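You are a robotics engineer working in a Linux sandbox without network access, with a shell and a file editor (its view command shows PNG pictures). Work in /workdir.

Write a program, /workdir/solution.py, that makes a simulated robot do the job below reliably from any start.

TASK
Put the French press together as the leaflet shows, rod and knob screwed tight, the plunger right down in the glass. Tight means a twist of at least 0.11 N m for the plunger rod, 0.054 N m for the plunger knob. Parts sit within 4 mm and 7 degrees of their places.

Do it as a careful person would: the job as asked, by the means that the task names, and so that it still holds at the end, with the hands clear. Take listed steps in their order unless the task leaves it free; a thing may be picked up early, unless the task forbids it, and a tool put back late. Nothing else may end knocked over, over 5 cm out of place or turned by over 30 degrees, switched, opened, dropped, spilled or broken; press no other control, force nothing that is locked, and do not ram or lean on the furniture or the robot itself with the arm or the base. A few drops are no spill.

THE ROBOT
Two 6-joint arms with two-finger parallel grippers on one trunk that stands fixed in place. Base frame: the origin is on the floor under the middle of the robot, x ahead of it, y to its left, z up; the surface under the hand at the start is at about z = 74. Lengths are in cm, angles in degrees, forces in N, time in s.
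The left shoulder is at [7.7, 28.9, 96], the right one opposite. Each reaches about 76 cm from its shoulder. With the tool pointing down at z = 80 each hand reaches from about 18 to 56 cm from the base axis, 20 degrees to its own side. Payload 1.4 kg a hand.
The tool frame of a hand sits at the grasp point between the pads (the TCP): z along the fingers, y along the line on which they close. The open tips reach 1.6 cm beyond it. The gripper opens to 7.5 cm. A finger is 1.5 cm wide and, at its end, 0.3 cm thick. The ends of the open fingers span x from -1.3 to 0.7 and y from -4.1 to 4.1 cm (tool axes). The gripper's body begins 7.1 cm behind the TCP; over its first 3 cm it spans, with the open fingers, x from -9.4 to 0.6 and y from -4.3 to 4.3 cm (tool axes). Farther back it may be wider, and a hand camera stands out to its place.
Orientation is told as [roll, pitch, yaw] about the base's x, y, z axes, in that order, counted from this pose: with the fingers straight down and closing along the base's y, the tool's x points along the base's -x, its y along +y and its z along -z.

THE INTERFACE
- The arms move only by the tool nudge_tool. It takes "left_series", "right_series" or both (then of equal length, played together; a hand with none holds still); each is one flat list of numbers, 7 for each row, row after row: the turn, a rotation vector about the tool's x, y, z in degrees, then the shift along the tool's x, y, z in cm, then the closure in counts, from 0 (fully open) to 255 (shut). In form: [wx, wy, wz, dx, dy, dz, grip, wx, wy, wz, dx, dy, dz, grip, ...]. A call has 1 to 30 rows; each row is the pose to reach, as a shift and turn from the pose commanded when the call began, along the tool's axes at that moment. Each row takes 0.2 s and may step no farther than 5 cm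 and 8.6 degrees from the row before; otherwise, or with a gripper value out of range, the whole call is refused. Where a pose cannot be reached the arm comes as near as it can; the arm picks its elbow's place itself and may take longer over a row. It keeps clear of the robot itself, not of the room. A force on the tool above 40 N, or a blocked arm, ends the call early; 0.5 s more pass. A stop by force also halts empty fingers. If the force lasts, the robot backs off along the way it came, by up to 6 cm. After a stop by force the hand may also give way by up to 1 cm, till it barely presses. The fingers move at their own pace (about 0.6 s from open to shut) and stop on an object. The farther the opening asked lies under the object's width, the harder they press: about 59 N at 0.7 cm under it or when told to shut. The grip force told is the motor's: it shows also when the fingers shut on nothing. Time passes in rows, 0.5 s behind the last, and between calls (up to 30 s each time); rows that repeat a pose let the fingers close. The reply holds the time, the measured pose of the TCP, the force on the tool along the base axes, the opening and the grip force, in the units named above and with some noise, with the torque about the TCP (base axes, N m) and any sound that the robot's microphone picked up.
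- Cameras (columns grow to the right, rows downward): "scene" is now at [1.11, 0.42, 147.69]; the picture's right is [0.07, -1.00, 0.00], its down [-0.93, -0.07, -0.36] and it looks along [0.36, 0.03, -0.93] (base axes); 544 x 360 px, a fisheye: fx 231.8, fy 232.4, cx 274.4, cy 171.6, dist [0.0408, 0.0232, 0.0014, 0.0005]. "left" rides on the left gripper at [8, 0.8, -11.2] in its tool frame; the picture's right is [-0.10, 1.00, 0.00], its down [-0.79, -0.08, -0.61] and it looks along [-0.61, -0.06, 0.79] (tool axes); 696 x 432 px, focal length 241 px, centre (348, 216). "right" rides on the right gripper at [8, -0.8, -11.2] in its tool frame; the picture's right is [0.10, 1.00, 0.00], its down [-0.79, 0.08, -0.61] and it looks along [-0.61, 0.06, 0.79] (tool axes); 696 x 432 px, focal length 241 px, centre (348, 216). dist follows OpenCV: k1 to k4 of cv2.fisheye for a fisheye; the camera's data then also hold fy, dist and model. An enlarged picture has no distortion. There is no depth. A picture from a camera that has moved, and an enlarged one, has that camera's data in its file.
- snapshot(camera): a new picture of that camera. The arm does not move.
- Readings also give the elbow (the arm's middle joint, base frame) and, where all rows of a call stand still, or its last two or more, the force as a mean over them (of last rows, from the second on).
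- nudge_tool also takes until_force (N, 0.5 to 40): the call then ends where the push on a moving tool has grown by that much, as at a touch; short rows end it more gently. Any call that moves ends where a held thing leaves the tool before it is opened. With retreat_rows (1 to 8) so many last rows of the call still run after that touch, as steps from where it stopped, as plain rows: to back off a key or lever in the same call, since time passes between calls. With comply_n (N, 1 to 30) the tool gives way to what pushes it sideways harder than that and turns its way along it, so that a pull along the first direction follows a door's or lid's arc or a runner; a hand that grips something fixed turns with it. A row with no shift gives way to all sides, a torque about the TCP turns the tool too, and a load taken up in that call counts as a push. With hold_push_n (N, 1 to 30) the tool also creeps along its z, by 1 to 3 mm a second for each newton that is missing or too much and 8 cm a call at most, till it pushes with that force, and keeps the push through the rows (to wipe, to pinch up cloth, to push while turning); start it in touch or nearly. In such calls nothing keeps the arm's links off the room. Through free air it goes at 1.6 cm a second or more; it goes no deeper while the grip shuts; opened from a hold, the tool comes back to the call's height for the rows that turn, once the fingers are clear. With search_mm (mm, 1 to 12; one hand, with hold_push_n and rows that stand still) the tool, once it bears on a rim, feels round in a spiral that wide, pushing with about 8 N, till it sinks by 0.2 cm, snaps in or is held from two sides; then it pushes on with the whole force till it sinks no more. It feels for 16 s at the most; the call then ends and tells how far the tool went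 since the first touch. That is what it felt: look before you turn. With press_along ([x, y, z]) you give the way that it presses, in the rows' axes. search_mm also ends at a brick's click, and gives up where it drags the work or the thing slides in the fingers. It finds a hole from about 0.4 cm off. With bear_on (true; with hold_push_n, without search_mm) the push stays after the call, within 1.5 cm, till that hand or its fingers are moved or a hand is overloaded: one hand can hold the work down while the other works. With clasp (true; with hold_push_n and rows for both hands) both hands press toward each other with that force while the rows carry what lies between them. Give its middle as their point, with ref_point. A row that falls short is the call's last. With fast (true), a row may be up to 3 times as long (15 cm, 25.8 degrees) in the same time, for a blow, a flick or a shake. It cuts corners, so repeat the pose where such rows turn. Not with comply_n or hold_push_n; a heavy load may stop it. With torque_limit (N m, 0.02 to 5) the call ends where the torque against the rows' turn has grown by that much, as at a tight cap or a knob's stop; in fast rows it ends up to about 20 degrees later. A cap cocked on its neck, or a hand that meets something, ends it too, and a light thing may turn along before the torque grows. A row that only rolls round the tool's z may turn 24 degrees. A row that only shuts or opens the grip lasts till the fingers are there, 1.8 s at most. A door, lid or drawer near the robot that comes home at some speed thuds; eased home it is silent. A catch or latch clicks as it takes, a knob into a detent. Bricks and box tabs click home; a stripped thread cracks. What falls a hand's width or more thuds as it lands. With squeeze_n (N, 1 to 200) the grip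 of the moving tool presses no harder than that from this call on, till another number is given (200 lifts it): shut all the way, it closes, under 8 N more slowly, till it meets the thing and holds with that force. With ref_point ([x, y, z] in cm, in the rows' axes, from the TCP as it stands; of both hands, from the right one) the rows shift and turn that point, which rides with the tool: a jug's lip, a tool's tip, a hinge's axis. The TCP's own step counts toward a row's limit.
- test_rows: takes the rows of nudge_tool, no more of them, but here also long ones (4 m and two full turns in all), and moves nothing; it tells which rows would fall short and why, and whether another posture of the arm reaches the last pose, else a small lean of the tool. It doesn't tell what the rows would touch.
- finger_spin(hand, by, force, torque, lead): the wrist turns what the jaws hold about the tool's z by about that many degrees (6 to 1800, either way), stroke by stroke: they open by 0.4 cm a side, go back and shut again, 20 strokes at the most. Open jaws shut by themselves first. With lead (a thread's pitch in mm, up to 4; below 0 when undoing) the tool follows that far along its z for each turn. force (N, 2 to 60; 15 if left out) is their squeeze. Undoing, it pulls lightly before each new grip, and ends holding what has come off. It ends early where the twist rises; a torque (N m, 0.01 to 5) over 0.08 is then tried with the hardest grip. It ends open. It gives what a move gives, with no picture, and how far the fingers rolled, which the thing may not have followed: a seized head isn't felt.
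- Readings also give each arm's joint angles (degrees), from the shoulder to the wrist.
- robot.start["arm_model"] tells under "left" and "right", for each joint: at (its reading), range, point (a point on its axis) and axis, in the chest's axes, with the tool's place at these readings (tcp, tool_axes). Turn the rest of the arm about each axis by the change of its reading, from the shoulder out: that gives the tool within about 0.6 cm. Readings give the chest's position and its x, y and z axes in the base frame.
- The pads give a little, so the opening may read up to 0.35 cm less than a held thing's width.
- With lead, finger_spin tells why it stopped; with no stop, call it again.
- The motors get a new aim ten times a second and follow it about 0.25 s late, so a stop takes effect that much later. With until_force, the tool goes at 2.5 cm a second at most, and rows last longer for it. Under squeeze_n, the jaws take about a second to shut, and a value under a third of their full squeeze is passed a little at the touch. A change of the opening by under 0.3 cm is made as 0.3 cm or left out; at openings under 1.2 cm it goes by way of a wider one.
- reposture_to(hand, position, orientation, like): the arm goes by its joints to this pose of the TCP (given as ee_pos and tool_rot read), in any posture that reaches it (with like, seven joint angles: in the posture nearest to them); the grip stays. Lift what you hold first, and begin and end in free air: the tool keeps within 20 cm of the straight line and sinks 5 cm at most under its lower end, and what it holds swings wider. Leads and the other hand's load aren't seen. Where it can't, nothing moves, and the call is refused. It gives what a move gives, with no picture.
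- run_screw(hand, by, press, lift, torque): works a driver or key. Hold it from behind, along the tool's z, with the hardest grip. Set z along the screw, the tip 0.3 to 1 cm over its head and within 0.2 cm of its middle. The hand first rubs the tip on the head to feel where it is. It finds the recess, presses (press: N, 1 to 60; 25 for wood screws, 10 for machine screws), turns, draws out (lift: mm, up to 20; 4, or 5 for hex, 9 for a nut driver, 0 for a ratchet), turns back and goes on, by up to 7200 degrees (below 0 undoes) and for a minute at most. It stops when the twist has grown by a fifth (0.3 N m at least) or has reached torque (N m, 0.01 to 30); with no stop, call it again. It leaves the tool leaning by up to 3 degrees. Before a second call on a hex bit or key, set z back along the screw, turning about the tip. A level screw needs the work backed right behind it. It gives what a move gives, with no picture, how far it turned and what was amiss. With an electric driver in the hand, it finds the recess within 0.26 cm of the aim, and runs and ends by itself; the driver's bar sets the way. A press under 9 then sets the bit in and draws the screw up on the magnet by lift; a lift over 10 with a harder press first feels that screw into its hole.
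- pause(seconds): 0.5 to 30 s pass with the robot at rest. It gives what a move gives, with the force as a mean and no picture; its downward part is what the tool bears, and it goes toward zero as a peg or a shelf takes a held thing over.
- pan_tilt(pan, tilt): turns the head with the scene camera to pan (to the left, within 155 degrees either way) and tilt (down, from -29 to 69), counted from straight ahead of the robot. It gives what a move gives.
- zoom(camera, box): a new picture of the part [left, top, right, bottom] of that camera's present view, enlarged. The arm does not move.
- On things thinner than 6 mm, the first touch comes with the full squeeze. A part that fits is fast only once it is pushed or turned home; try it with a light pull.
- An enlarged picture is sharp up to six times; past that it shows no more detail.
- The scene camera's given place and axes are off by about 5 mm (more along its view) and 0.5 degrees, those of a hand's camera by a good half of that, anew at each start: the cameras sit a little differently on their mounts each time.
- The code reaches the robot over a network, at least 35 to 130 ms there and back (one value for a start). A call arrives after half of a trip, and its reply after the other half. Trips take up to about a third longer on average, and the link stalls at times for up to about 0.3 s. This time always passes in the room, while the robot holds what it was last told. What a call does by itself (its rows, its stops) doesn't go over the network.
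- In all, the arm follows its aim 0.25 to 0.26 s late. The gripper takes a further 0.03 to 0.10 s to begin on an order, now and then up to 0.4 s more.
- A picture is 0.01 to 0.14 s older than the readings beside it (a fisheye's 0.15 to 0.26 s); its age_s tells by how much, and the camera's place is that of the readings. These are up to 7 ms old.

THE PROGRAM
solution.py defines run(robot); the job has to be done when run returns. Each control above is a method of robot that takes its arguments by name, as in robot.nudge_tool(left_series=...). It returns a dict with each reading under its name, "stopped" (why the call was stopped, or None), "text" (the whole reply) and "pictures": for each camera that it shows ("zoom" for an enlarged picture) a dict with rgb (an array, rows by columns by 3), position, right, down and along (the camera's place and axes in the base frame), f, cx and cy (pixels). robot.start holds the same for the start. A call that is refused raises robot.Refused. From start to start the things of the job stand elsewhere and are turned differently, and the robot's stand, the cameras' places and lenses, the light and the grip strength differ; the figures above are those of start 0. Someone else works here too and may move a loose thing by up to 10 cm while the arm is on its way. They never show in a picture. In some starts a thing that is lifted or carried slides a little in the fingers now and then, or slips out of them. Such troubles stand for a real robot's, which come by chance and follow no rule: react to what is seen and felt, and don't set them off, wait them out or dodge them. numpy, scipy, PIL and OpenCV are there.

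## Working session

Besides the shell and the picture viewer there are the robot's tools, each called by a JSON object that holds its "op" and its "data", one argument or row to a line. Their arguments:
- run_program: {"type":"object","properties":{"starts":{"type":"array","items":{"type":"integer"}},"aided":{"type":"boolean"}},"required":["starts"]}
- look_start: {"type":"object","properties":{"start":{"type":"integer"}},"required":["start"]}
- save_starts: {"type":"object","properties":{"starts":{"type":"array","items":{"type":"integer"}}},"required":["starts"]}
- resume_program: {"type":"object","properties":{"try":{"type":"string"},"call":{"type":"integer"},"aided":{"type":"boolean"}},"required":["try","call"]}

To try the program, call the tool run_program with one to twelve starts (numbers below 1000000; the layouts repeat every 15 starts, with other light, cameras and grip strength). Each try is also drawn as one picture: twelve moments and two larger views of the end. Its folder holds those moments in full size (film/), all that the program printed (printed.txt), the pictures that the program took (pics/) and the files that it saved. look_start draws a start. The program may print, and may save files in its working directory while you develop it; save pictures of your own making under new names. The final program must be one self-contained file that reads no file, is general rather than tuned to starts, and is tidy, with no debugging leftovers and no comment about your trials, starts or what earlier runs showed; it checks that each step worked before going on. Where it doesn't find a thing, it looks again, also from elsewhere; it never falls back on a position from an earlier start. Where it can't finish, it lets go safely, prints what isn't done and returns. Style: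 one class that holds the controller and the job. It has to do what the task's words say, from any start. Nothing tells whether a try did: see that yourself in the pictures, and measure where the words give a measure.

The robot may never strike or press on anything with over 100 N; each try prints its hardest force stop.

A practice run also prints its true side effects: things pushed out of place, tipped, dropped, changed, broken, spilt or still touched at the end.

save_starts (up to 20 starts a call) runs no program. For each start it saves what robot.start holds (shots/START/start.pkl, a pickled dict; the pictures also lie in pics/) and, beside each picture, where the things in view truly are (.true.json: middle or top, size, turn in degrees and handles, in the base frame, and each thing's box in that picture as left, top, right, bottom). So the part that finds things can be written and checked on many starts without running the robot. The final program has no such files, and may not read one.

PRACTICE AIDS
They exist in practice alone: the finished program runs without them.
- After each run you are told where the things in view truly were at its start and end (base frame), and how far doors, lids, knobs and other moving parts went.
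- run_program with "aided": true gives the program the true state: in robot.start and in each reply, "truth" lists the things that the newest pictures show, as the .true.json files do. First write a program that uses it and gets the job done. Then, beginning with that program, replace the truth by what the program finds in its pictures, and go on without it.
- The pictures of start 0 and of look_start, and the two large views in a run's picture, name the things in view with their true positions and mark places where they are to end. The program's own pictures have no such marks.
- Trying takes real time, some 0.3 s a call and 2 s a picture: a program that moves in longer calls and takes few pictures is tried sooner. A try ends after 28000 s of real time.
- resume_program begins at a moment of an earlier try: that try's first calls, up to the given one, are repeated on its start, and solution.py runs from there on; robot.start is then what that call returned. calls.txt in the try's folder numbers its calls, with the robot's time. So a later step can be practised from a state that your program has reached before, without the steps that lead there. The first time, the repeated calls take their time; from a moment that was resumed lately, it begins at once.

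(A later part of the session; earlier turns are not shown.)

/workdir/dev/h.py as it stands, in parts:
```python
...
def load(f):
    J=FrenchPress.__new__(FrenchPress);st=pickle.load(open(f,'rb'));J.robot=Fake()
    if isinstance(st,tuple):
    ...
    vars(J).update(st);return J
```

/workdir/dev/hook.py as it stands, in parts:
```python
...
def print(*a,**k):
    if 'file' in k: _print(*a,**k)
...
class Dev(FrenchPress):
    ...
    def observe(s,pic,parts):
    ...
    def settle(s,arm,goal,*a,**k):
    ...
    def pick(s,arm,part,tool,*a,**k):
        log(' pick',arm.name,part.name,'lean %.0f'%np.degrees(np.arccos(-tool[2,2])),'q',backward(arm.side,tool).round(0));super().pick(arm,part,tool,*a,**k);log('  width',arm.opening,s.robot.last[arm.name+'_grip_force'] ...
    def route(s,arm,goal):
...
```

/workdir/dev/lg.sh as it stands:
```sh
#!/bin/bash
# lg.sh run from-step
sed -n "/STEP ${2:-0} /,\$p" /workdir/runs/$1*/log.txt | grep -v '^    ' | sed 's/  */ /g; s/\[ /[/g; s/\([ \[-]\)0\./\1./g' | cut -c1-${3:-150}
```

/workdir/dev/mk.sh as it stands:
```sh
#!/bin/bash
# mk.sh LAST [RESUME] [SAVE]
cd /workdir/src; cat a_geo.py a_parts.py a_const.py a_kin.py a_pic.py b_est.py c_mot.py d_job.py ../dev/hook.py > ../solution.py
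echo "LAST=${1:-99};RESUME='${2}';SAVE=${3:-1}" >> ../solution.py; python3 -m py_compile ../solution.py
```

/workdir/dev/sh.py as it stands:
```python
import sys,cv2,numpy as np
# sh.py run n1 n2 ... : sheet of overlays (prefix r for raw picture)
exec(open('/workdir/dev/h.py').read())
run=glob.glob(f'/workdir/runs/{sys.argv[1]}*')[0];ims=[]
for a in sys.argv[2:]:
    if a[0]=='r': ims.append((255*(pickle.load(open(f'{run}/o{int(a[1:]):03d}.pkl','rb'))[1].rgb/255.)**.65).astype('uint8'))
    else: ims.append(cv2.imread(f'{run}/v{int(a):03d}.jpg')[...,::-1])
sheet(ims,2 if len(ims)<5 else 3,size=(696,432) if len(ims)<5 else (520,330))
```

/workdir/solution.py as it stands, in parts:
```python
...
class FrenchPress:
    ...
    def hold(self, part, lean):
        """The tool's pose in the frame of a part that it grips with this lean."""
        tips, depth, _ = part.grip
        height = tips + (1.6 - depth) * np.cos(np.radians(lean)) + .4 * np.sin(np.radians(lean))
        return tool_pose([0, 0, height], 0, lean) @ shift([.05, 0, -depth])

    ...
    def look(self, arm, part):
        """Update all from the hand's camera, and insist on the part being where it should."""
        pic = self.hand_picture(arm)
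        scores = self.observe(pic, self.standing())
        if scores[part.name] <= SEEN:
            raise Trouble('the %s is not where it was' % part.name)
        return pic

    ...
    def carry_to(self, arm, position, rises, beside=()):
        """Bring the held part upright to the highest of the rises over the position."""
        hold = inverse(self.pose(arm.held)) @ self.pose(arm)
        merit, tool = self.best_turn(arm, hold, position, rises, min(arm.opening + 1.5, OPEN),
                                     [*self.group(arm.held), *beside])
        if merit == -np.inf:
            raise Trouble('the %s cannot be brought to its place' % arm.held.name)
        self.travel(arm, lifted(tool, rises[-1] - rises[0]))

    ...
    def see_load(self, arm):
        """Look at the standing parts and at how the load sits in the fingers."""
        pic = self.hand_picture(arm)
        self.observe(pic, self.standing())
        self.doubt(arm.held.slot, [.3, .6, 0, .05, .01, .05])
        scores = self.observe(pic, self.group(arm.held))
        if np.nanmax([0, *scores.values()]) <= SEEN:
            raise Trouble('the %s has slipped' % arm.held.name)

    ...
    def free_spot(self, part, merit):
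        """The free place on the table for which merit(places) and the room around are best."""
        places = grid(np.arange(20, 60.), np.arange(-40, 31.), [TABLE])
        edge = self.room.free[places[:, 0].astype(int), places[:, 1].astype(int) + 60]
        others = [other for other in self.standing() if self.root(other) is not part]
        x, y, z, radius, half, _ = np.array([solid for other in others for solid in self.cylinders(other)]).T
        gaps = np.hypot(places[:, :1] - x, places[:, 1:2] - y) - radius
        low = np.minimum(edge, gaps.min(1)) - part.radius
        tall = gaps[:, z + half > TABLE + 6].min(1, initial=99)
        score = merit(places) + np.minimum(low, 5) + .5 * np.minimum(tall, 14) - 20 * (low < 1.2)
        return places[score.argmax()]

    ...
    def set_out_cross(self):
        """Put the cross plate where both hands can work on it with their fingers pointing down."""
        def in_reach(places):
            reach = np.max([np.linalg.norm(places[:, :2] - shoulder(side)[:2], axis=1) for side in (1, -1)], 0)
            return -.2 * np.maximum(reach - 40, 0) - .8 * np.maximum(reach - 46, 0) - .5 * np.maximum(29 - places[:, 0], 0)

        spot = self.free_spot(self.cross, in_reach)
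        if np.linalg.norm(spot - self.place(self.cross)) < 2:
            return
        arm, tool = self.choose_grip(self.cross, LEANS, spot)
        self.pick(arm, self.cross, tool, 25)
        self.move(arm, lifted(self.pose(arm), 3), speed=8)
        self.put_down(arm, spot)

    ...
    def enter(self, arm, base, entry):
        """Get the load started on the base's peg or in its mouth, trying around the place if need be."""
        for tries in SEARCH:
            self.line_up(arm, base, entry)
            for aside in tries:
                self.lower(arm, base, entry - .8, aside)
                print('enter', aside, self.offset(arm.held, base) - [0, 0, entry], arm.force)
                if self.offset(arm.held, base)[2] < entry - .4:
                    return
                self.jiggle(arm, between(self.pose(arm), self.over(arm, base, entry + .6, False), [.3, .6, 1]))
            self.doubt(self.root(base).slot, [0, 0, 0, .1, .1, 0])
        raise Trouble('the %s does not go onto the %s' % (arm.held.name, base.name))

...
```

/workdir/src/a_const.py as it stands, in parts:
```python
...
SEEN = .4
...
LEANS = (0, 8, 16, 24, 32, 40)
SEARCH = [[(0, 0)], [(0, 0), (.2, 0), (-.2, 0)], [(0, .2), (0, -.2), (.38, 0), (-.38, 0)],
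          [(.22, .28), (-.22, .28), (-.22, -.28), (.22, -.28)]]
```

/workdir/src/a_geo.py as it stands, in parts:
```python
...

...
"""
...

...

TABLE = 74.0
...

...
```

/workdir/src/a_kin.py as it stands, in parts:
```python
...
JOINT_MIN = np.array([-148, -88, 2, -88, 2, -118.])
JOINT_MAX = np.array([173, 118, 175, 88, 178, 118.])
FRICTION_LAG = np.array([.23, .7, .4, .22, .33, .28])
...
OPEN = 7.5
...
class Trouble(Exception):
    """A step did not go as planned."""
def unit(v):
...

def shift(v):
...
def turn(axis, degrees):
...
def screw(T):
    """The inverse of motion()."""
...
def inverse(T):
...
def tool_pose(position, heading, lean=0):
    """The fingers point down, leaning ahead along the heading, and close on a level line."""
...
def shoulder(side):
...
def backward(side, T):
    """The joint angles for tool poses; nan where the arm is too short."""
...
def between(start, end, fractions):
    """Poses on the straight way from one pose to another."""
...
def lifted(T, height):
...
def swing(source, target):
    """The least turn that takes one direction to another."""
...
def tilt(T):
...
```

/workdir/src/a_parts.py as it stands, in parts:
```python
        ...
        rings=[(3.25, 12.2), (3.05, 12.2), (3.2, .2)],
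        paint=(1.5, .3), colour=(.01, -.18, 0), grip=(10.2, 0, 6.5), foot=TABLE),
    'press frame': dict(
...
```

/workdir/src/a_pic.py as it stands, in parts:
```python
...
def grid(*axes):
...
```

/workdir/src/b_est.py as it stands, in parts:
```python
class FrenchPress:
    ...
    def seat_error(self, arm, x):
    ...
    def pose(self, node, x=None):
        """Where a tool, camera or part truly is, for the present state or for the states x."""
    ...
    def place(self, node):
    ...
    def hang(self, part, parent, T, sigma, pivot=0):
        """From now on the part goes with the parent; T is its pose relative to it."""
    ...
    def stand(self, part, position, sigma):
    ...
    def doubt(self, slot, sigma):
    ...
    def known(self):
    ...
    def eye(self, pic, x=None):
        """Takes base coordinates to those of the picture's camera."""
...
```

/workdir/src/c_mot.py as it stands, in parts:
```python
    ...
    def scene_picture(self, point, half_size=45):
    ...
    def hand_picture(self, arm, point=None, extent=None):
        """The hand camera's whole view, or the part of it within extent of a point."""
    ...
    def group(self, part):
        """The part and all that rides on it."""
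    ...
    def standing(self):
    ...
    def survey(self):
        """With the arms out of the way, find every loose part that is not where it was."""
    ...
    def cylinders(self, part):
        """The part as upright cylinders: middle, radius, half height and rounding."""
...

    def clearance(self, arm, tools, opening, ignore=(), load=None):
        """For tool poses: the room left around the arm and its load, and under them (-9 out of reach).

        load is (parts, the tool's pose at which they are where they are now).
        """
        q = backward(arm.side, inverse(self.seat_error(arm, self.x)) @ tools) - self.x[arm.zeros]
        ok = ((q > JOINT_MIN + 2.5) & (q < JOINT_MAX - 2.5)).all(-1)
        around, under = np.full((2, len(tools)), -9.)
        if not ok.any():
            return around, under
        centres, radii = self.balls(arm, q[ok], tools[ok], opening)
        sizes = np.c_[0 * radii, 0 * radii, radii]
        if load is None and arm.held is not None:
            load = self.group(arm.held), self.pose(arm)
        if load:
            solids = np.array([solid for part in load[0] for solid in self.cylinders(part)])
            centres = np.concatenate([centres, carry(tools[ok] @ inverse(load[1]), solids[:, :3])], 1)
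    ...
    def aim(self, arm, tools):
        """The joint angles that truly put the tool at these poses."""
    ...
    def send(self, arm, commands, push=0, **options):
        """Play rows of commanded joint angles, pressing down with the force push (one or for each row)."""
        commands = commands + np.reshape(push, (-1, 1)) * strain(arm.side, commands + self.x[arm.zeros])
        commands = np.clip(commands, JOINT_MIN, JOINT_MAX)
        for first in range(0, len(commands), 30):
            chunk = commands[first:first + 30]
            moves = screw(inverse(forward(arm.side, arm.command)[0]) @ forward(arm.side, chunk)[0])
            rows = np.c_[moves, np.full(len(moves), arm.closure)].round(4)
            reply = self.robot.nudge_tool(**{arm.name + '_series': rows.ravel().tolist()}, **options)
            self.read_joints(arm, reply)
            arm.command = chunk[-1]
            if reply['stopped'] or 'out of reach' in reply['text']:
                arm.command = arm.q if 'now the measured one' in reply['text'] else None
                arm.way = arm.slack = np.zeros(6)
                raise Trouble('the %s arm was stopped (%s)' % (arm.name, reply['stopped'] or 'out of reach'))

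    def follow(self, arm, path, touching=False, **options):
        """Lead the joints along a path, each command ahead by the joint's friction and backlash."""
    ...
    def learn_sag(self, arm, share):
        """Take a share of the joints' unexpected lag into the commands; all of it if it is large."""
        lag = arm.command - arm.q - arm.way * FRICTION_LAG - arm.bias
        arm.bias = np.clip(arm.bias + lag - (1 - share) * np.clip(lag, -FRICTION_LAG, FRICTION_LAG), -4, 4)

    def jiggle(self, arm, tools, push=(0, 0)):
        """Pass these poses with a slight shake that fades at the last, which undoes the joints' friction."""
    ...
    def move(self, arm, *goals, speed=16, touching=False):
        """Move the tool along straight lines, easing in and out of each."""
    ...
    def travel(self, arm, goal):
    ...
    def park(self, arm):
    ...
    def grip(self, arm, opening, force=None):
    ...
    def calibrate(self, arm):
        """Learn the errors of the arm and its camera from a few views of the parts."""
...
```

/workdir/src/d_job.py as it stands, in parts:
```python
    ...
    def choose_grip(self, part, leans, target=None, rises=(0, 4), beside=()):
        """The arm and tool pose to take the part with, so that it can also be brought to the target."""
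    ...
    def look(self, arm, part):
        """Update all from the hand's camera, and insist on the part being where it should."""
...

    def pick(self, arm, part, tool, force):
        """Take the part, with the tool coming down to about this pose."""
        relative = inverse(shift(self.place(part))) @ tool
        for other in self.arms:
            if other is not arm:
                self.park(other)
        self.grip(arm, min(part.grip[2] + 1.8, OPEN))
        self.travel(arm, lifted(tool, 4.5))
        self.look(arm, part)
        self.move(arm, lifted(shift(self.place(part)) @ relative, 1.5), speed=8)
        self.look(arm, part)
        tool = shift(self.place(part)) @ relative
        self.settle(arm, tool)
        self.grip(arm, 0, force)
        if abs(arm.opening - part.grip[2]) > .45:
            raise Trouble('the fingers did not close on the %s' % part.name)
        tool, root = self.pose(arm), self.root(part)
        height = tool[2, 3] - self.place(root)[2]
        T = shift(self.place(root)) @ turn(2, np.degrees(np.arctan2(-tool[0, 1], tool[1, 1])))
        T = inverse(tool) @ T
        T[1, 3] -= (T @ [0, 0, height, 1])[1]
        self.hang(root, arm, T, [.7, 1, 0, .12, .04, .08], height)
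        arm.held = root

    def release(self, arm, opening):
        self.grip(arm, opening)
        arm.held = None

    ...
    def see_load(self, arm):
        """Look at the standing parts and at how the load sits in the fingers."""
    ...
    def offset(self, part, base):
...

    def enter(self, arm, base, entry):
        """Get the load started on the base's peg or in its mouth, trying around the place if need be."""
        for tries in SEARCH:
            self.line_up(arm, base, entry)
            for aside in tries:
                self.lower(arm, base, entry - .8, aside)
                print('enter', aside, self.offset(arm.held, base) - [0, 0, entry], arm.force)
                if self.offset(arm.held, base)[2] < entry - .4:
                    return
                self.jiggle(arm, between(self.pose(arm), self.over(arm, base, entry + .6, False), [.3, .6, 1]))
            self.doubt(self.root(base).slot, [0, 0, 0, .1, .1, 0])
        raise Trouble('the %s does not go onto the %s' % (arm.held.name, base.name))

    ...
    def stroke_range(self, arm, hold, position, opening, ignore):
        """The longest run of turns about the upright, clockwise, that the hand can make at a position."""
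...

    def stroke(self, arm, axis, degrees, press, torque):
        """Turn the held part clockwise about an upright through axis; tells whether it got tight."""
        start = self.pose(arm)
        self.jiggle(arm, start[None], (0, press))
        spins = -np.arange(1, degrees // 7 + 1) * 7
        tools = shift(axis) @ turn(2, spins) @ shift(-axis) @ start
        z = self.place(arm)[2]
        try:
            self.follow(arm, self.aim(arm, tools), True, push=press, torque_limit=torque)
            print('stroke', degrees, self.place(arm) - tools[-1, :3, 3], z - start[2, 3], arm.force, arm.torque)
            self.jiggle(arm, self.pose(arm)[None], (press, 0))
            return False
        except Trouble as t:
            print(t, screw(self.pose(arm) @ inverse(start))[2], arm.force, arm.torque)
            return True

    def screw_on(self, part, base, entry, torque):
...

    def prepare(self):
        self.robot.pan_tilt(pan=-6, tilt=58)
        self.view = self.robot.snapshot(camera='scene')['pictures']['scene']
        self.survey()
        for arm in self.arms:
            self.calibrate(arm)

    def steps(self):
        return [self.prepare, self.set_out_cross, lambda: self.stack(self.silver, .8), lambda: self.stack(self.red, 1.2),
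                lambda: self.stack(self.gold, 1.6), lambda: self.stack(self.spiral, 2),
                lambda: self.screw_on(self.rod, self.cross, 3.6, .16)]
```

View /tmp/a.png

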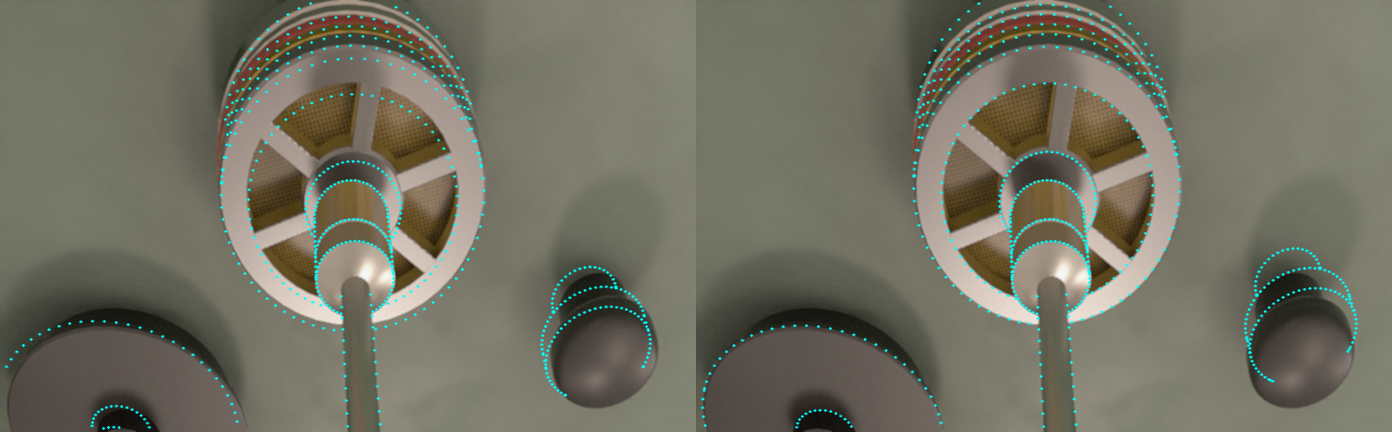

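```bash
cd /workdir && python3 - <<'E'
p='src/d_job.py';s=open(p).read()
a=s.index("    def pick(self");b=s.index("    def release(self")
s=s[:a]+'''    def approach(self, arm, part, tool):
        """Bring the open fingers down to 1.5 cm over their place on the part."""
        relative = inverse(shift(self.place(part))) @ tool
        for other in self.arms:
            if other is not arm:
                self.park(other)
        self.grip(arm, min(part.grip[2] + 1.8, OPEN))
        self.travel(arm, lifted(tool, 4.5))
        self.look(arm, part)
        self.move(arm, lifted(shift(self.place(part)) @ relative, 1.5), speed=8)
        return relative

    def close_on(self, arm, part, relative, force):
        self.look(arm, part)
        self.settle(arm, shift(self.place(part)) @ relative)
        self.grip(arm, 0, force)
        if abs(arm.opening - part.grip[2]) > .45:
            raise Trouble('the fingers did not close on the %s' % part.name)

    def pick(self, arm, part, tool, force):
        """Take the part, with the tool coming down to about this pose."""
        self.close_on(arm, part, self.approach(arm, part, tool), force)
        tool, root = self.pose(arm), self.root(part)
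        height = tool[2, 3] - self.place(root)[2]
        T = shift(self.place(root)) @ turn(2, np.degrees(np.arctan2(-tool[0, 1], tool[1, 1])))
        T = inverse(tool) @ T
        T[1, 3] -= (T @ [0, 0, height, 1])[1]
        self.hang(root, arm, T, [.7, 1, 0, .12, .04, .08], height)
        arm.held = root

'''+s[b:]
a=s.index("    def stroke(self");b=s.index("    def prepare(self")
s=s[:a]+'''    def around(self, arm, axis, degrees):
        """Joint angles that turn the tool about an upright through the point axis."""
        spins = np.linspace(0, degrees, int(abs(degrees) / 7) + 2)[1:]
        return self.aim(arm, shift(axis) @ turn(2, spins) @ shift(-axis) @ self.pose(arm))

    def stroke(self, arm, axis, degrees, press, torque):
        """Turn the gripped part clockwise while pressing on it; tells whether the twist reached the torque."""
        start = self.pose(arm)
        self.jiggle(arm, start[None], (0, press))
        self.doubt(self.cross.slot, [0, 0, 0, .3, .3, 0])
        try:
            self.follow(arm, self.around(arm, axis, -degrees), True, push=press, torque_limit=torque)
            print('stroke', degrees, self.place(arm) - start[:3, 3], arm.force, arm.torque)
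            self.jiggle(arm, self.pose(arm)[None], (press, 0))
            return False
        except Trouble as t:
            print(t, screw(self.pose(arm) @ inverse(start))[2], arm.force, arm.torque)
            return True

    def start_thread(self, part, base, entry):
        """Set the part on the threaded end of the base and give it a first turn."""
        axis = self.place(base) + [0, 0, entry]
        ignore = self.group(self.cross) + [part]
        arm, tool = self.choose_grip(part, LEANS, axis, (0, 3), ignore)
        self.pick(arm, part, tool, 200)
        self.move(arm, lifted(self.pose(arm), 3), speed=6)
        hold = inverse(self.pose(part)) @ self.pose(arm)
        spins = self.stroke_range(arm, hold, axis, 2.5, ignore)
        self.travel(arm, shift(axis + [0, 0, 3]) @ turn(2, spins[0]) @ hold)
        self.see_load(arm)
        self.enter(arm, base, entry, .25)
        self.stroke(arm, self.place(base), spins[0] - spins[-1], 4, .2)
        height = self.offset(part, base)[2]
        self.release(arm, part.grip[2] + 1.8)
        self.hang(part, base, shift([0, 0, height]), [1, 1, 0, 0, 0, .1])
        self.look(arm, part)
        print('started', self.offset(part, base), tilt(self.pose(part)))
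        self.move(arm, lifted(self.pose(arm), 5), speed=10)

    def tighten(self, part, torque, press):
        hold, ignore = self.hold(part, 0), self.group(self.cross) + self.arms
        ranges = [self.stroke_range(arm, hold, self.place(part), part.grip[2] + 1.8, ignore) for arm in self.arms]
        arm, spins = max(zip(self.arms, ranges), key=lambda choice: len(choice[1]))
        relative = self.approach(arm, part, shift(self.place(part)) @ turn(2, spins[0]) @ hold)
        for _ in range(16):
            self.close_on(arm, part, relative, 200)
            tight = self.stroke(arm, self.place(part), spins[0] - spins[-1], press, torque)
            self.release(arm, part.grip[2] + 1.8)
            self.doubt(part.slot, [.2, .2, 0, 0, 0, .08])
            self.observe(self.hand_picture(arm, self.place(self.rod), 4), self.standing())
            print('at', self.offset(part, part.parent), tilt(self.pose(part)), self.robot.truth[part.name]['centre'], self.robot.truth[part.name]['yaw'], self.robot.truth['cross plate']['yaw'])
            if tight:
                break
            self.follow(arm, self.around(arm, self.place(part), spins[0] - spins[-1]))
        self.move(arm, lifted(self.pose(arm), 5), speed=10)

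'''+s[b:]
s=s.replace("lambda: self.screw_on(self.rod, self.cross, 3.6, .16)]","lambda: self.start_thread(self.rod, self.cross, 3.6), lambda: self.tighten(self.rod, .16, 12)]")
s=s.replace("def enter(self, arm, base, entry):","def enter(self, arm, base, entry, depth=.4):").replace("< entry - .4:","< entry - depth:")
open(p,'w').write(s)
E
dev/mk.sh 99 /workdir/runs/024_start0/s06.pkl
```

```text
(no output)
```

{"op": "resume_program", "data": {
  "try": "runs/024_start0",
  "call": 166,
  "aided": true
}}

```text
start 0: the program ran to its end; ended at 450 s after 50 calls; force stops 0; side effects: fp rod is still touched; picture: runs/025_start0/film.png
truly, at the start (base frame, cm): press frame middle [45.4, -16.9, 78.4], turned -138.0 degrees; glass beaker middle [62.4, -31.6, 80.1], turned 131.0 degrees; cross plate middle [56.6, -0.8, 75.8], turned 88.0 degrees; silver mesh middle [49.7, 19.9, 76.2], turned -79.0 degrees; red spacer middle [51.4, 11.0, 76.2], turned -79.0 degrees; gold mesh middle [40.9, 18.1, 76.2], turned -79.0 degrees; spiral plate middle [42.6, 9.3, 76.3], turned -79.0 degrees; splash guard middle [27.0, 4.1, 75.2], turned 120.0 degrees; copper lid middle [25.8, -19.7, 75.3], turned -129.0 degrees; guide bush middle [54.9, -9.7, 74.4], turned -10.0 degrees; plunger rod middle [57.0, 16.7, 83.1], turned -169.0 degrees; plunger knob middle [33.6, -7.2, 75.5], turned 25.0 degrees; drying board middle [48.6, 15.1, 75.3], turned -79.0 degrees; press leaflet middle [73.5, 6.4, 87.3], turned -87.0 degrees
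truly, at the end (base frame, cm): press frame middle [45.4, -16.9, 78.4], turned -138.0 degrees; glass beaker middle [62.4, -31.6, 80.1], turned 131.0 degrees; cross plate middle [35.4, 0.1, 76.3], turned 93.0 degrees; silver mesh middle [35.3, 0.2, 75.5], turned 97.0 degrees; red spacer middle [35.3, 0.1, 75.9], turned -113.0 degrees; gold mesh middle [35.4, 0.0, 76.2], turned -149.0 degrees; spiral plate middle [35.5, 0.0, 76.7], turned -172.0 degrees; splash guard middle [27.0, 4.1, 75.2], turned 120.0 degrees; copper lid middle [25.8, -19.7, 75.3], turned -129.0 degrees; guide bush middle [54.9, -9.7, 74.4], turned -10.0 degrees; plunger rod middle [36.7, -1.2, 85.8], turned 55.0 degrees; plunger knob middle [33.6, -7.2, 75.5], turned 25.0 degrees; price sign middle [28.0, -57.0, 77.0], turned -86.0 degrees; drying board middle [48.6, 15.0, 75.3], turned -79.0 degrees; slate middle [44.0, -56.0, 74.7], turned -90.0 degrees; press leaflet middle [73.5, 6.4, 87.3], turned -87.0 degrees
failed at step 7 <run_path>.Trouble: the plunger rod is not where it was
```

```bash
cd /workdir && dev/lg.sh 025 6 200 | grep -v '^ o\|settle'
```

```text
STEP 6 call 166 t 345.6
 pick left plunger rod lean 24 q [14. 48. 58. 51. 87. -8.]
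 route l 3 [57. 17. 94.] .2s
 width .46 58.4
 route l 3 [35. -. 95.] .2s
>> enter (0, 0) [.11 -.35 -.05] [. -.5 2.6]
>> enter (0, 0) [.04 -.25 -.4 ] [. -.6 1.7]
>> stroke 210 [.08 .42 -.09] [-1.2 .9 3.8] [-.04 .02 -.01]
>> started [. . 3.09] .3768550556125311
 err spi[-.42 .11 -.01] rod[-.56 .09 -.07]
STEP 7 call 209 t 433.0
 route l 3 [35. . 96.] .1s
Traceback (most recent call last):
 File "solution.py", line 1343, in run
 File "solution.py", line 1279, in <lambda>
 File "solution.py", line 1258, in tighten
 File "solution.py", line 1059, in close_on
 File "solution.py", line 1043, in look
<run_path>.Trouble: the plunger rod is not where it was
```

```bash
cd /workdir && dev/lg.sh 025 6 200 | grep  '^ o' | tail -5; tail -8 runs/025*/send.txt | sed 's/  */ /g'; ls runs/025*/v*.jpg | tail -3; python3 dev/sh.py 025 $(ls runs/025*/v*.jpg | tail -3 | sed 's/.*v0*//; s/.jpg//')
```

```text
 o62 c201 l f895 cro58 sil77 red76 gol80 spi70 rod79 gua75 | .1 .02 held [.02 .04 -.01 . .01]
 o63 c201 s f1339 cro39 sil80 red64 gol62 spi71 rod80 gua72 kno70 fra77 | .0 .00 held [.01 -.04 .01 . -.02]
 o64 c208 l f240 cro67 sil58 red66 gol57 spi72 rod74 gua66 lid84 kno68 fra80 | .5 .21
 o65 c214 l f240 cro49 spi58 rod66 gua73 bus76 kno86 fra67 | .2 .05
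 o66 c216 l f240 cro30 spi44 rod33 gua72 bus73 kno87 gla56 fra68 | .6 .24
c203 l n9 dq [ 0.11 -0.11 0.28 -0.21 -0.1 0.1 ] lag [-0.02 -0.1 -0.26 0.12 0.23 -0.1 ] F [ 0.3 -0.5 3.4] z 91.68
c205 l n32 dq [ -8.25 3. -4.22 6.28 -46.52 -222.3 ] lag [ 0.24 0.16 -0.02 -0.53 0.74 -0.01] F [-1.2 0.9 3.8] z 91.60
c206 l n9 dq [-0.13 -0.15 -0.09 0.08 -0.19 -0. ] lag [ 0.07 -0.12 0.12 -0.2 0.28 0.06] F [ 0.4 -0.4 1.5] z 91.75
c207 l n2 dq [ 0.01 0.01 -0. -0.11 -0. -0. ] lag [ 0.06 -0.13 0.13 -0.09 0.28 0.06] F [ 1.3 -1.4 0. ] z 91.74
c209 l n6 dq [ -0.29 0.77 -12.8 2.32 0.2 -0.1 ] lag [-0.08 0.76 -0.62 9.9 0.09 -0.31] F [-0.8 0.8 -0.5] z 96.49
c210 l n2 dq [0. 0. 0. 0. 0. 0.] lag [-0.08 0.76 -0.62 4.42 0.09 -0.31] F [-1. 0.6 -0.6] z 96.53
c213 l n62 dq [ -1.54 -11.6 20. -6.19 22.52 217.41] lag [ 0.1 -0.94 0.65 -0.49 -0.26 0.01] F [ 1.3 -0.6 0.8] z 96.10
c215 l n6 dq [ -0.6 -1.32 4.12 -12.87 -1.3 -0.61] lag [-0.07 2.18 2.68 1.8 1.87 0.02] F [0.4 0.1 8.2] z 95.37
runs/025_start0/v064.jpg
runs/025_start0/v065.jpg
runs/025_start0/v066.jpg
```

View /tmp/a.png

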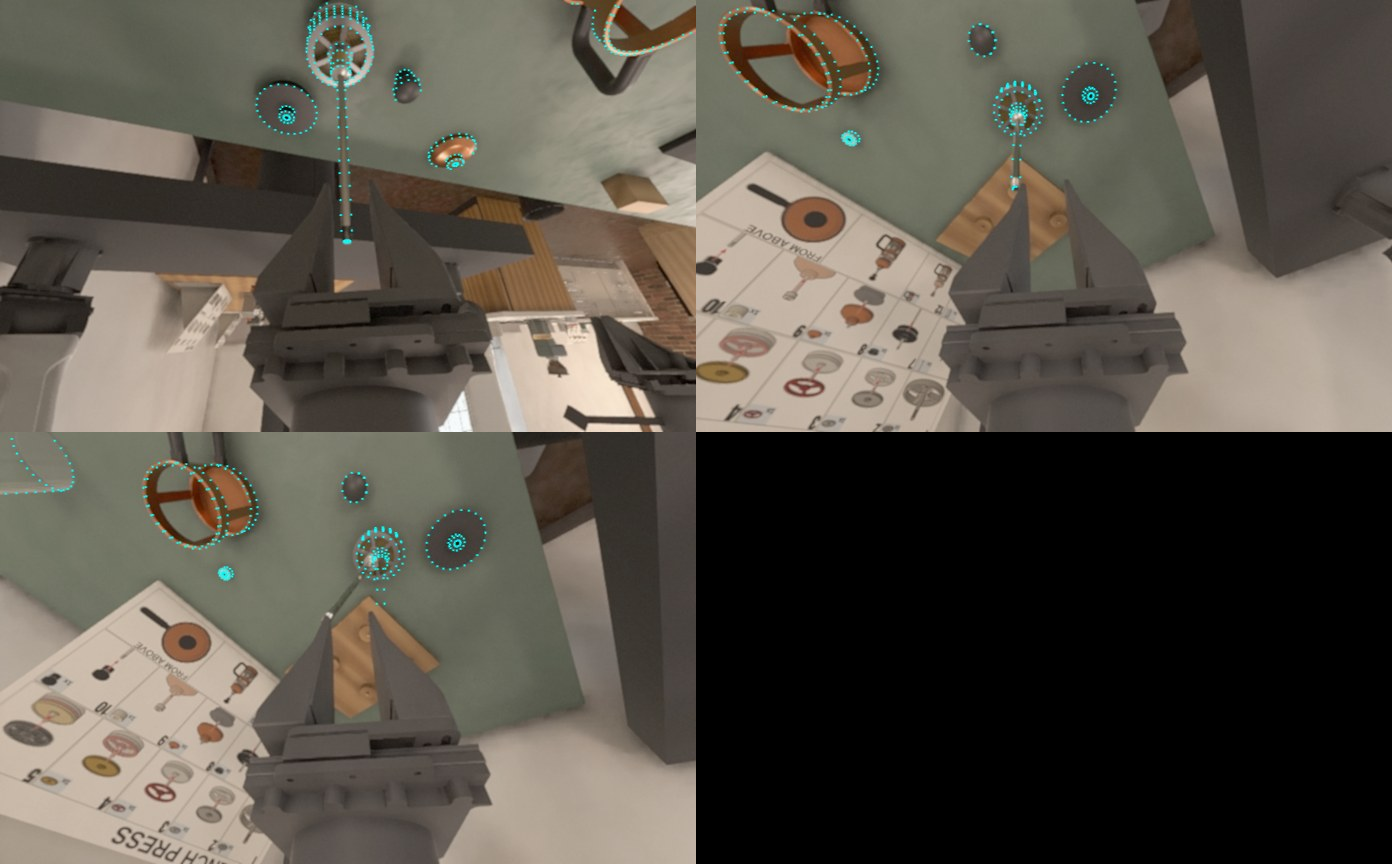

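```bash
cd /workdir && cat > dev/v5.py <<'E'
exec(open('/workdir/dev/h.py').read())
J=load(glob.glob('runs/025*/s07.pkl')[0]);a=J.left
print(a.q,a.command,a.bias,J.x[a.zeros])
print([j['range'] for j in J.robot.start['arm_model']['left']['joints']] if 'joints' in J.robot.start['arm_model']['left'] else J.robot.start['arm_model']['left'].keys())
E
python3 dev/v5.py
```

```text
[  43.52   38.22   55.49   83.58   68.99 -107.8 ] [  43.44   38.98   54.87   88.     69.08 -108.12] [ 0.1  -0.16 -0.02  4.    0.13 -0.  ] [-0.25  1.4  -0.37  4.07 -2.21 -8.11]
dict_keys(['at', 'range', 'point', 'axis', 'slides', 'tcp', 'tool_axes'])
```

```bash
cd /workdir && cat >> dev/v5.py <<'E'
print(J.robot.start['arm_model']['left']['range'])
import collections
mx=collections.defaultdict(list)
for f in glob.glob('shots/*/start.pkl'):
    s=pickle.load(open(f,'rb'))
    for n in('left','right'): mx[n].append(s[n+'_joint angles'])
for n in mx: print(np.max(mx[n],0),np.min(mx[n],0))
E
python3 dev/v5.py | tail -3
```

```text
[[-148.0, 173.0], [-88.0, 118.0], [0.0, 0.0], [2.0, 175.0], [-88.0, 88.0], [2.0, 178.0], [-118.0, 118.0]]
[ 43.9  18.6   0.  101.6  87.6  90.4  43.7] [ 8.3  2.   0.  81.5 76.3 89.4  7.7]
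[42.8 18.   0.  99.1 84.  90.7 42.6] [-36.1   4.6   0.   82.6  75.6  89.6 -35.9]
```

```bash
cd /workdir && cat > dev/v5.py <<'E'
exec(open('/workdir/dev/h.py').read())
for z in (92,95,97,99,101):
    print(z,[[int(np.nan_to_num(backward(1,tool_pose([6+r,30,z],h))[3])) for h in (0,60,110)] for r in (20,25,30,34,38,42,46)])
for f in sorted(glob.glob('/tmp/J*.pkl')):
    st=pickle.load(open(f,'rb'));st=st if isinstance(st,dict) else vars(st)
    print(f,st['x'][st['left'].zeros],st['x'][st['right'].zeros])
E
python3 dev/v5.py
```

```text
92 [[61, 62, 64], [61, 61, 61], [64, 63, 61], [67, 65, 63], [72, 69, 66], [80, 76, 70], [0, 87, 76]]
95 [[68, 69, 71], [68, 68, 68], [70, 69, 68], [74, 72, 69], [79, 76, 72], [88, 83, 76], [0, 0, 84]]
97 [[73, 74, 76], [73, 73, 73], [75, 74, 73], [78, 76, 74], [84, 81, 77], [96, 88, 81], [0, 0, 89]]
99 [[78, 78, 80], [77, 77, 78], [79, 78, 77], [83, 81, 79], [89, 86, 81], [0, 95, 86], [0, 0, 96]]
101 [[82, 83, 85], [82, 82, 82], [84, 83, 82], [88, 86, 83], [96, 91, 86], [0, 104, 92], [0, 0, 0]]
/tmp/J0.pkl [-0.   0.3  0.2  0.   0.   0. ] [0.  0.3 0.2 0.  0.  0. ]
/tmp/J1.pkl [-0.   0.3  0.2 -0.   0.  -0. ] [-0.   0.3  0.2  0.   0.  -0. ]
/tmp/J2.pkl [-0.   0.3  0.2 -0.  -0.   0. ] [ 0.   0.3  0.2 -0.  -0.   0. ]
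/tmp/J3.pkl [ 0.   0.3  0.2 -0.  -0.  -0. ] [ 0.   0.3  0.2 -0.   0.   0. ]
/tmp/J4.pkl [ 0.   0.3  0.2  0.  -0.  -0. ] [0.  0.3 0.2 0.  0.  0. ]
/tmp/J5.pkl [ 0.   0.3  0.2  0.   0.  -0. ] [-0.   0.3  0.2  0.  -0.  -0. ]
/tmp/J7.pkl [-0.   0.3  0.2 -0.  -0.  -0. ] [ 0.   0.3  0.2 -0.   0.  -0. ]
```

```bash
cd /workdir && python3 - <<'E'
p='src/c_mot.py';s=open(p).read()
s=s.replace("""        q = backward(arm.side, inverse(self.seat_error(arm, self.x)) @ tools) - self.x[arm.zeros]
        ok = ((q > JOINT_MIN + 2.5) & (q < JOINT_MAX - 2.5)).all(-1)
""","""        q = backward(arm.side, inverse(self.seat_error(arm, self.x)) @ tools) - self.x[arm.zeros]
        low, high = self.limits(arm)
        ok = ((q > low + 2.5) & (q < high - 2.5)).all(-1)
""")
s=s.replace("    def clearance(self",'''    def limits(self, arm):
        """The range of the joint readings; it binds both them and the true angles."""
        zeros = self.x[arm.zeros]
        return JOINT_MIN - np.minimum(zeros, 0), JOINT_MAX - np.maximum(zeros, 0)

    def clearance(self''')
s=s.replace("commands = np.clip(commands, JOINT_MIN, JOINT_MAX)","commands = np.clip(commands, *self.limits(arm))")
s=s.replace("FRICTION_LAG, FRICTION_LAG), -4, 4)","FRICTION_LAG, FRICTION_LAG), -2, 2)")
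s=s.replace('''            if reply['stopped'] or 'out of reach' in reply['text']:
                arm.command = arm.q if 'now the measured one' in reply['text'] else None
                arm.way = arm.slack = np.zeros(6)
                raise Trouble('the %s arm was stopped (%s)' % (arm.name, reply['stopped'] or 'out of reach'))
''','''            if reply['stopped'] or 'out of reach' in reply['text']:
                arm.command = arm.q if 'now the measured one' in reply['text'] else None
                arm.way = arm.slack = np.zeros(6)
                raise Trouble('the %s arm was stopped (%s)' % (arm.name, reply['stopped'] or 'out of reach'))
''')
open(p,'w').write(s)
p='src/a_parts.py';s=open(p).read()
s=s.replace("grip=(10.2, 0, 6.5)","grip=(9.1, .8, 6.5)")
open(p,'w').write(s)
p='src/a_const.py';s=open(p).read()
s+="SIDE_LEANS = (70, 78, 86)\n"
open(p,'w').write(s)
E
cat > src/d_job.py <<'E'

    # ---- Handling parts

    def hold(self, part, lean):
        """The tool's pose in the frame of a part that it grips with this lean."""
        tips, depth, _ = part.grip
        height = tips + (1.6 - depth) * np.cos(np.radians(lean)) + .4 * np.sin(np.radians(lean))
        return tool_pose([0, 0, height], 0, lean) @ shift([.05, 0, -depth])

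    def gape(self, part):
        return min(part.grip[2] + 1.8, OPEN)

    def way_out(self, part, hold):
        """Poses from a hold to where the open fingers are clear of the part, in the part's frame."""
        way = [0, 0, max(part.height - part.grip[0] + 1.5, 3)]
        if hold[2, 2] > -.5:
            way = -(part.radius + 2.5) * unit(hold[:3, 2] * [1, 1, 0])
        return shift(np.outer([0, .5, 1], way)) @ hold

    def ratings(self, arm, position, holds, opening, ignore, spins=SPINS):
        """How good each turn about a position is for the hand in all of these poses; -inf if it won't do."""
        tools = shift(position) @ turn(2, spins) @ holds[:, None]
        around, under = self.clearance(arm, tools.reshape(-1, 4, 4), opening, ignore, load=False)
        room = np.where(under > -.1, around, -9).reshape(len(holds), -1).min(0)
        q = np.nan_to_num(backward(arm.side, tools) - self.x[arm.zeros])
        low, high = self.limits(arm)
        cramp = np.maximum(12 - np.minimum(q - low, high - q), 0).sum(-1).max(0)
        merit = np.minimum(room, 3) + np.minimum(room, 1.3) - .12 * cramp - .006 * abs(q[0, :, 5])
        return np.where(room > .5, merit, -np.inf)

    def at_work(self, part, hold, rises):
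        """The poses of a hold at these rises over a place, and on its way out from the first."""
        return np.array([*(lifted(hold, rise) for rise in rises), *lifted(self.way_out(part, hold)[1:], rises[0])])

    def choose_grip(self, part, leans, target, rises, beside=()):
        """The arm and the hold to take the part with, so that it can be brought to the rises over the target."""
        best, ignore = (-np.inf, None, None), self.group(self.root(part)) + self.arms
        for arm in self.arms:
            for lean in leans:
                hold = self.hold(part, lean)
                merits = self.ratings(arm, self.place(part), self.at_work(part, hold, (0, 3)), self.gape(part), ignore)
                merit = merits.max() - .07 * abs(lean - leans[0])
                if merit > -np.inf:
                    merit += self.ratings(arm, target, self.at_work(part, hold, rises), self.gape(part),
                                          [*ignore, *beside]).max()
                if merit > best[0]:
                    best = merit, arm, turn(2, SPINS[merits.argmax()]) @ hold
        return best[1:]

    def look(self, arm, part):
        """Update all from the hand's camera, and insist on the part being where it should."""
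        scores = self.observe(self.hand_picture(arm), self.standing())
        if scores[part.name] <= SEEN:
            raise Trouble('the %s is not where it was' % part.name)

    def approach(self, arm, part, hold):
        """Bring the open fingers nearly to a hold on the part."""
        for other in self.arms:
            if other is not arm:
                self.park(other)
        _, near, clear = self.way_out(part, hold)
        self.grip(arm, self.gape(part))
        self.travel(arm, shift(self.place(part)) @ clear)
        self.look(arm, part)
        self.settle(arm, shift(self.place(part)) @ clear, .3)
        self.move(arm, shift(self.place(part)) @ near, speed=6)

    def close_on(self, arm, part, hold, force):
        self.look(arm, part)
        self.settle(arm, shift(self.place(part)) @ hold)
        self.grip(arm, 0, force)
        if abs(arm.opening - part.grip[2]) > .45:
            raise Trouble('the fingers did not close on the %s' % part.name)

    def pick(self, arm, part, hold, force):
        """Take the part, and with it all that it is joined to, and lift it."""
        self.approach(arm, part, hold)
        self.close_on(arm, part, hold, force)
        tool, root = self.pose(arm), self.root(part)
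        height = tool[2, 3] - self.place(root)[2]
        T = inverse(tool) @ shift(self.place(root)) @ turn(2, np.degrees(np.arctan2(-tool[0, 1], tool[1, 1])))
        T[1, 3] -= (T @ [0, 0, height, 1])[1]
        self.hang(root, arm, T, [.7, 1, 0, .12, .04, .08], height)
        arm.held, arm.gripped = root, part
        self.move(arm, lifted(tool, 3), speed=6)

    def release(self, arm, part):
        self.grip(arm, self.gape(part))
        arm.held = None

    def withdraw(self, arm, part, rise=0):
        """Take the open fingers off the part."""
        self.move(arm, lifted(self.way_out(part, self.pose(arm))[-1], rise), speed=8)

    def carry_to(self, arm, position, rises, beside=(), spin=None):
        """Bring the load upright to the last of the rises over the position."""
        hold = inverse(self.pose(arm.held)) @ self.pose(arm)
        if spin is None:
            merits = self.ratings(arm, position, self.at_work(arm.gripped, hold, rises), self.gape(arm.gripped),
                                  [*self.group(arm.held), *beside])
            if merits.max() == -np.inf:
                raise Trouble('the %s cannot be brought to its place' % arm.held.name)
            spin = SPINS[merits.argmax()]
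        self.travel(arm, shift(position) @ turn(2, spin) @ lifted(hold, rises[-1]))
        self.see_load(arm)

    def aligned(self, arm, target, level=True):
        """The tool pose that puts the load's foot on the target's origin and, if asked, its axis."""
        now = self.pose(arm.held)
        turning = swing(now[:3, 2], target[:3, 2]) if level else np.eye(4)
        return shift(target[:3, 3]) @ turning @ shift(-now[:3, 3]) @ self.pose(arm)

    def see_load(self, arm):
        """Look at the standing parts and at how the load sits in the fingers."""
        pic = self.hand_picture(arm)
        self.observe(pic, self.standing())
        self.doubt(arm.held.slot, [.3, .6, 0, .05, .01, .05])
        scores = self.observe(pic, self.group(arm.held))
        if np.nanmax([0, *scores.values()]) <= SEEN:
            raise Trouble('the %s has slipped' % arm.held.name)

    def put_down(self, arm, position):
        part, gripped = arm.held, arm.gripped
        self.carry_to(arm, position, (0, 3))
        self.move(arm, self.aligned(arm, shift(position + [0, 0, .6])), speed=6)
        self.jiggle(arm, between(self.pose(arm), self.aligned(arm, shift(position - [0, 0, .15]), False), [.3, .6, 1]))
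        place = np.r_[self.place(part)[:2], position[2]]
        self.release(arm, gripped)
        self.stand(part, place, .3)
        self.withdraw(arm, gripped)
        self.look(arm, gripped)

    def free_spot(self, part, merit):
        """The free place on the table for which merit(places) and the room around are best."""
        places = grid(np.arange(20, 60.), np.arange(-40, 31.), [TABLE])
        edge = self.room.free[places[:, 0].astype(int), places[:, 1].astype(int) + 60]
        others = [other for other in self.standing() if self.root(other) is not part]
        x, y, z, radius, half, _ = np.array([solid for other in others for solid in self.cylinders(other)]).T
        gaps = np.hypot(places[:, :1] - x, places[:, 1:2] - y) - radius
        low = np.minimum(edge, gaps.min(1)) - part.radius
        tall = gaps[:, z + half > TABLE + 6].min(1, initial=99)
        score = merit(places) + np.minimum(low, 5) + .5 * np.minimum(tall, 14) - 20 * (low < 1.2)
        return places[score.argmax()]

    def shift_part(self, part, leans, merit):
        spot = self.free_spot(part, merit)
        if np.linalg.norm(spot - self.place(part)) > 2:
            arm, hold = self.choose_grip(part, leans, spot, (0, 3))
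            self.pick(arm, part, hold, 30)
            self.put_down(arm, spot)

    # ---- Fitting parts

    def over(self, arm, base, height, level=True):
        return self.aligned(arm, self.pose(base) @ shift([0, 0, height]), level)

    def offset(self, part, base):
        return (inverse(self.pose(base)) @ self.pose(part))[:3, 3]

    def line_up(self, arm, base):
        """Hold the load just over the tip or rim of the base."""
        for gap in 1.5, .6, .6, .6:
            self.settle(arm, self.over(arm, base, base.height + gap))
            self.doubt(arm.held.slot, [.1, .3, 0, .02, .01, .02])
            foot = self.place(arm.held)
            for pic in self.hand_picture(arm, foot, 5), self.scene_picture(foot):
                self.observe(pic, self.known())
            if gap < 1 and np.linalg.norm(self.offset(arm.held, base)[:2]) < .2:
                return

    def lower(self, arm, base, height, aside=(0, 0), push=0):
        """Bring the load straight down to a height over the base's foot; aside is along and across the hand."""
        start = self.pose(arm)
        goal = self.over(arm, base, height, False)
        goal[:2, 3] += np.array([[-start[1, 1], start[0, 1]], [start[0, 1], start[1, 1]]]) @ aside
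        above = lifted(goal, start[2, 3] - goal[2, 3])
        steps = 6 + int(2 * abs(start[2, 3] - goal[2, 3]))
        self.jiggle(arm, between(above, goal, np.linspace(-2, steps, steps + 3).clip(0) / steps), (0, push))
        return self.offset(arm.held, base)[2]

    def enter(self, arm, base, depth=.4):
        """Get the load started on the base's peg or in its mouth, trying around the place if need be."""
        for tries in SEARCH:
            self.line_up(arm, base)
            for aside in tries:
                z = self.lower(arm, base, base.height - .8, aside)
                print('enter', aside, self.offset(arm.held, base) - [0, 0, base.height], arm.force)
                if z < base.height - depth:
                    return
                self.jiggle(arm, between(self.pose(arm), self.over(arm, base, base.height + .6, False), [.3, .6, 1]))
            self.doubt(self.root(base).slot, [0, 0, 0, .1, .1, 0])
        raise Trouble('the %s does not go onto the %s' % (arm.held.name, base.name))

    def mount(self, part, base, height, sigma=(0, 0, 0, 0, 0, 0)):
        self.hang(part, base, shift([0, 0, height]), sigma)
        self.doubt(self.root(base).slot, [0, 0, 0, .15, .15, 0])

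    def slip_on(self, part, base, height):
        """Slip a part over the stud or the rod; height is that of its place over the base's foot."""
        lowest = max(height + .45, base.height - part.grip[0] - 6.8)
        tip, stack = self.place(base) + [0, 0, base.height], self.group(self.cross)
        rises = (lowest - base.height, 2.5)
        arm, hold = self.choose_grip(part, LEANS, tip, rises, stack)
        self.pick(arm, part, hold, 30)
        self.carry_to(arm, tip, rises, stack)
        self.enter(arm, base)
        self.lower(arm, base, lowest)
        print('down', self.offset(part, base) - [0, 0, lowest], arm.force)
        tips = self.offset(part, base)[2] + part.grip[0]
        self.release(arm, part)
        self.mount(part, base, height, [0, 0, 0, 0, 0, .5 * (base is self.rod)])
        self.move(arm, lifted(self.pose(arm), base.height - tips + 2), speed=8)
        self.look(arm, part)

    def stroke_range(self, arm, part, hold, position, ignore):
        """The longest run of clockwise turns that a hold can make about a position."""
        spins = -np.arange(0, 720, 7.5)
        free = self.ratings(arm, position, self.way_out(part, hold), self.gape(part), ignore, spins) > 1
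        q = np.nan_to_num(backward(arm.side, shift(position) @ turn(2, spins) @ hold))
        free[1:] &= abs(np.diff(q, axis=0)).max(1) < 15
        labels, count = ndimage.label(free)
        return spins[labels == np.bincount(labels[free]).argmax()][:28] if count else spins[:0]

    def around(self, arm, axis, degrees):
        """Joint angles that turn the tool about an upright through the point axis."""
        spins = np.linspace(0, degrees, int(abs(degrees) / 7) + 2)[1:]
        return self.aim(arm, shift(axis) @ turn(2, spins) @ shift(-axis) @ self.pose(arm))

    def stroke(self, arm, axis, degrees, press, torque):
        """Turn the gripped part clockwise while pressing on it; tells whether the twist reached the torque."""
        start = self.pose(arm)
        self.jiggle(arm, start[None], (0, press))
        self.doubt(self.cross.slot, [0, 0, 0, .3, .3, 0])
        try:
            self.follow(arm, self.around(arm, axis, -degrees), True, push=press, torque_limit=torque)
            print('stroke', degrees, self.place(arm) - start[:3, 3], arm.force, arm.torque)
            self.jiggle(arm, self.pose(arm)[None], (press, 0))
            return False
        except Trouble as t:
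            print(t, screw(self.pose(arm) @ inverse(start))[2], arm.force, arm.torque)
            return True

    def start_thread(self, part, base):
        """Set the part on the threaded end of the base and give it a first turn."""
        tip, stack = self.place(base) + [0, 0, base.height], self.group(self.cross)
        arm, hold = self.choose_grip(part, LEANS[2:], tip, (0, 2.5), stack)
        self.pick(arm, part, hold, 200)
        spins = self.stroke_range(arm, part, inverse(self.pose(part)) @ self.pose(arm), tip, stack + [part])
        self.carry_to(arm, tip, (0, 2.5), stack, spins[0])
        self.enter(arm, base, .25)
        self.stroke(arm, self.place(base), spins[0] - spins[-1], 4, .2)
        height = self.offset(part, base)[2]
        self.release(arm, part)
        self.mount(part, base, height, [1, 1, 0, 0, 0, .1])
        self.look(arm, part)
        print('started', self.offset(part, base), tilt(self.pose(part)))
        self.withdraw(arm, part)

    def tighten(self, part, torque, press):
        choices = []
        for arm in self.arms:
            for lean in LEANS[:4]:
                hold = self.hold(part, lean)
                spins = self.stroke_range(arm, part, hold, self.place(part), self.group(self.cross) + self.arms)
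                choices.append((len(spins) - .3 * lean, arm, hold, spins))
        _, arm, hold, spins = max(choices, key=lambda choice: choice[0])
        hold, sweep = turn(2, spins[0]) @ hold, spins[0] - spins[-1]
        self.approach(arm, part, hold)
        for _ in range(16):
            self.close_on(arm, part, hold, 200)
            tight = self.stroke(arm, self.place(part), sweep, press, torque)
            self.release(arm, part)
            self.doubt(part.slot, [.2, .2, 0, 0, 0, .08])
            self.observe(self.hand_picture(arm, self.place(part), 4), self.standing())
            print('at', self.offset(part, part.parent), tilt(self.pose(part)), self.robot.truth[part.name]['centre'], self.robot.truth[part.name]['yaw'], self.robot.truth['cross plate']['yaw'])
            if tight:
                break
            self.follow(arm, self.around(arm, self.place(part), sweep))
        self.withdraw(arm, part)

    # ---- The job

    def prepare(self):
        self.robot.pan_tilt(pan=-6, tilt=58)
        self.view = self.robot.snapshot(camera='scene')['pictures']['scene']
        self.survey()
        for arm in self.arms:
            self.calibrate(arm)

    def set_out_cross(self):
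        """Put the cross plate where both hands can work on it with their fingers pointing down."""
        def in_reach(places):
            reach = np.max([np.linalg.norm(places[:, :2] - shoulder(side)[:2], axis=1) for side in (1, -1)], 0)
            return -.3 * np.maximum(reach - 38, 0) - .8 * np.maximum(reach - 46, 0) - .5 * np.maximum(29 - places[:, 0], 0)

        self.shift_part(self.cross, LEANS, in_reach)

    def steps(self):
        return [self.prepare, self.set_out_cross,
                lambda: self.slip_on(self.silver, self.cross, .8), lambda: self.slip_on(self.red, self.cross, 1.2),
                lambda: self.slip_on(self.gold, self.cross, 1.6), lambda: self.slip_on(self.spiral, self.cross, 2),
                lambda: self.start_thread(self.rod, self.cross), lambda: self.tighten(self.rod, .16, 12),
                lambda: self.slip_on(self.guard, self.rod, 1.5), lambda: self.slip_on(self.lid, self.rod, 3.5),
                lambda: self.slip_on(self.bush, self.rod, 6.2),
                lambda: self.start_thread(self.knob, self.rod), lambda: self.tighten(self.knob, .09, 10)]
E
echo "SPINS = np.arange(0, 360, 7.5)" >> src/a_const.py
python3 - <<'E'
p='/workdir/dev/hook.py';s=open(p).read()
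s=s.replace("'q',backward(arm.side,tool).round(0))","'q',backward(arm.side,shift(s.place(part))@tool).round(0))")
open(p,'w').write(s)
E
dev/mk.sh 8 /workdir/runs/024_start0/s06.pkl
```

```text
(no output)
```

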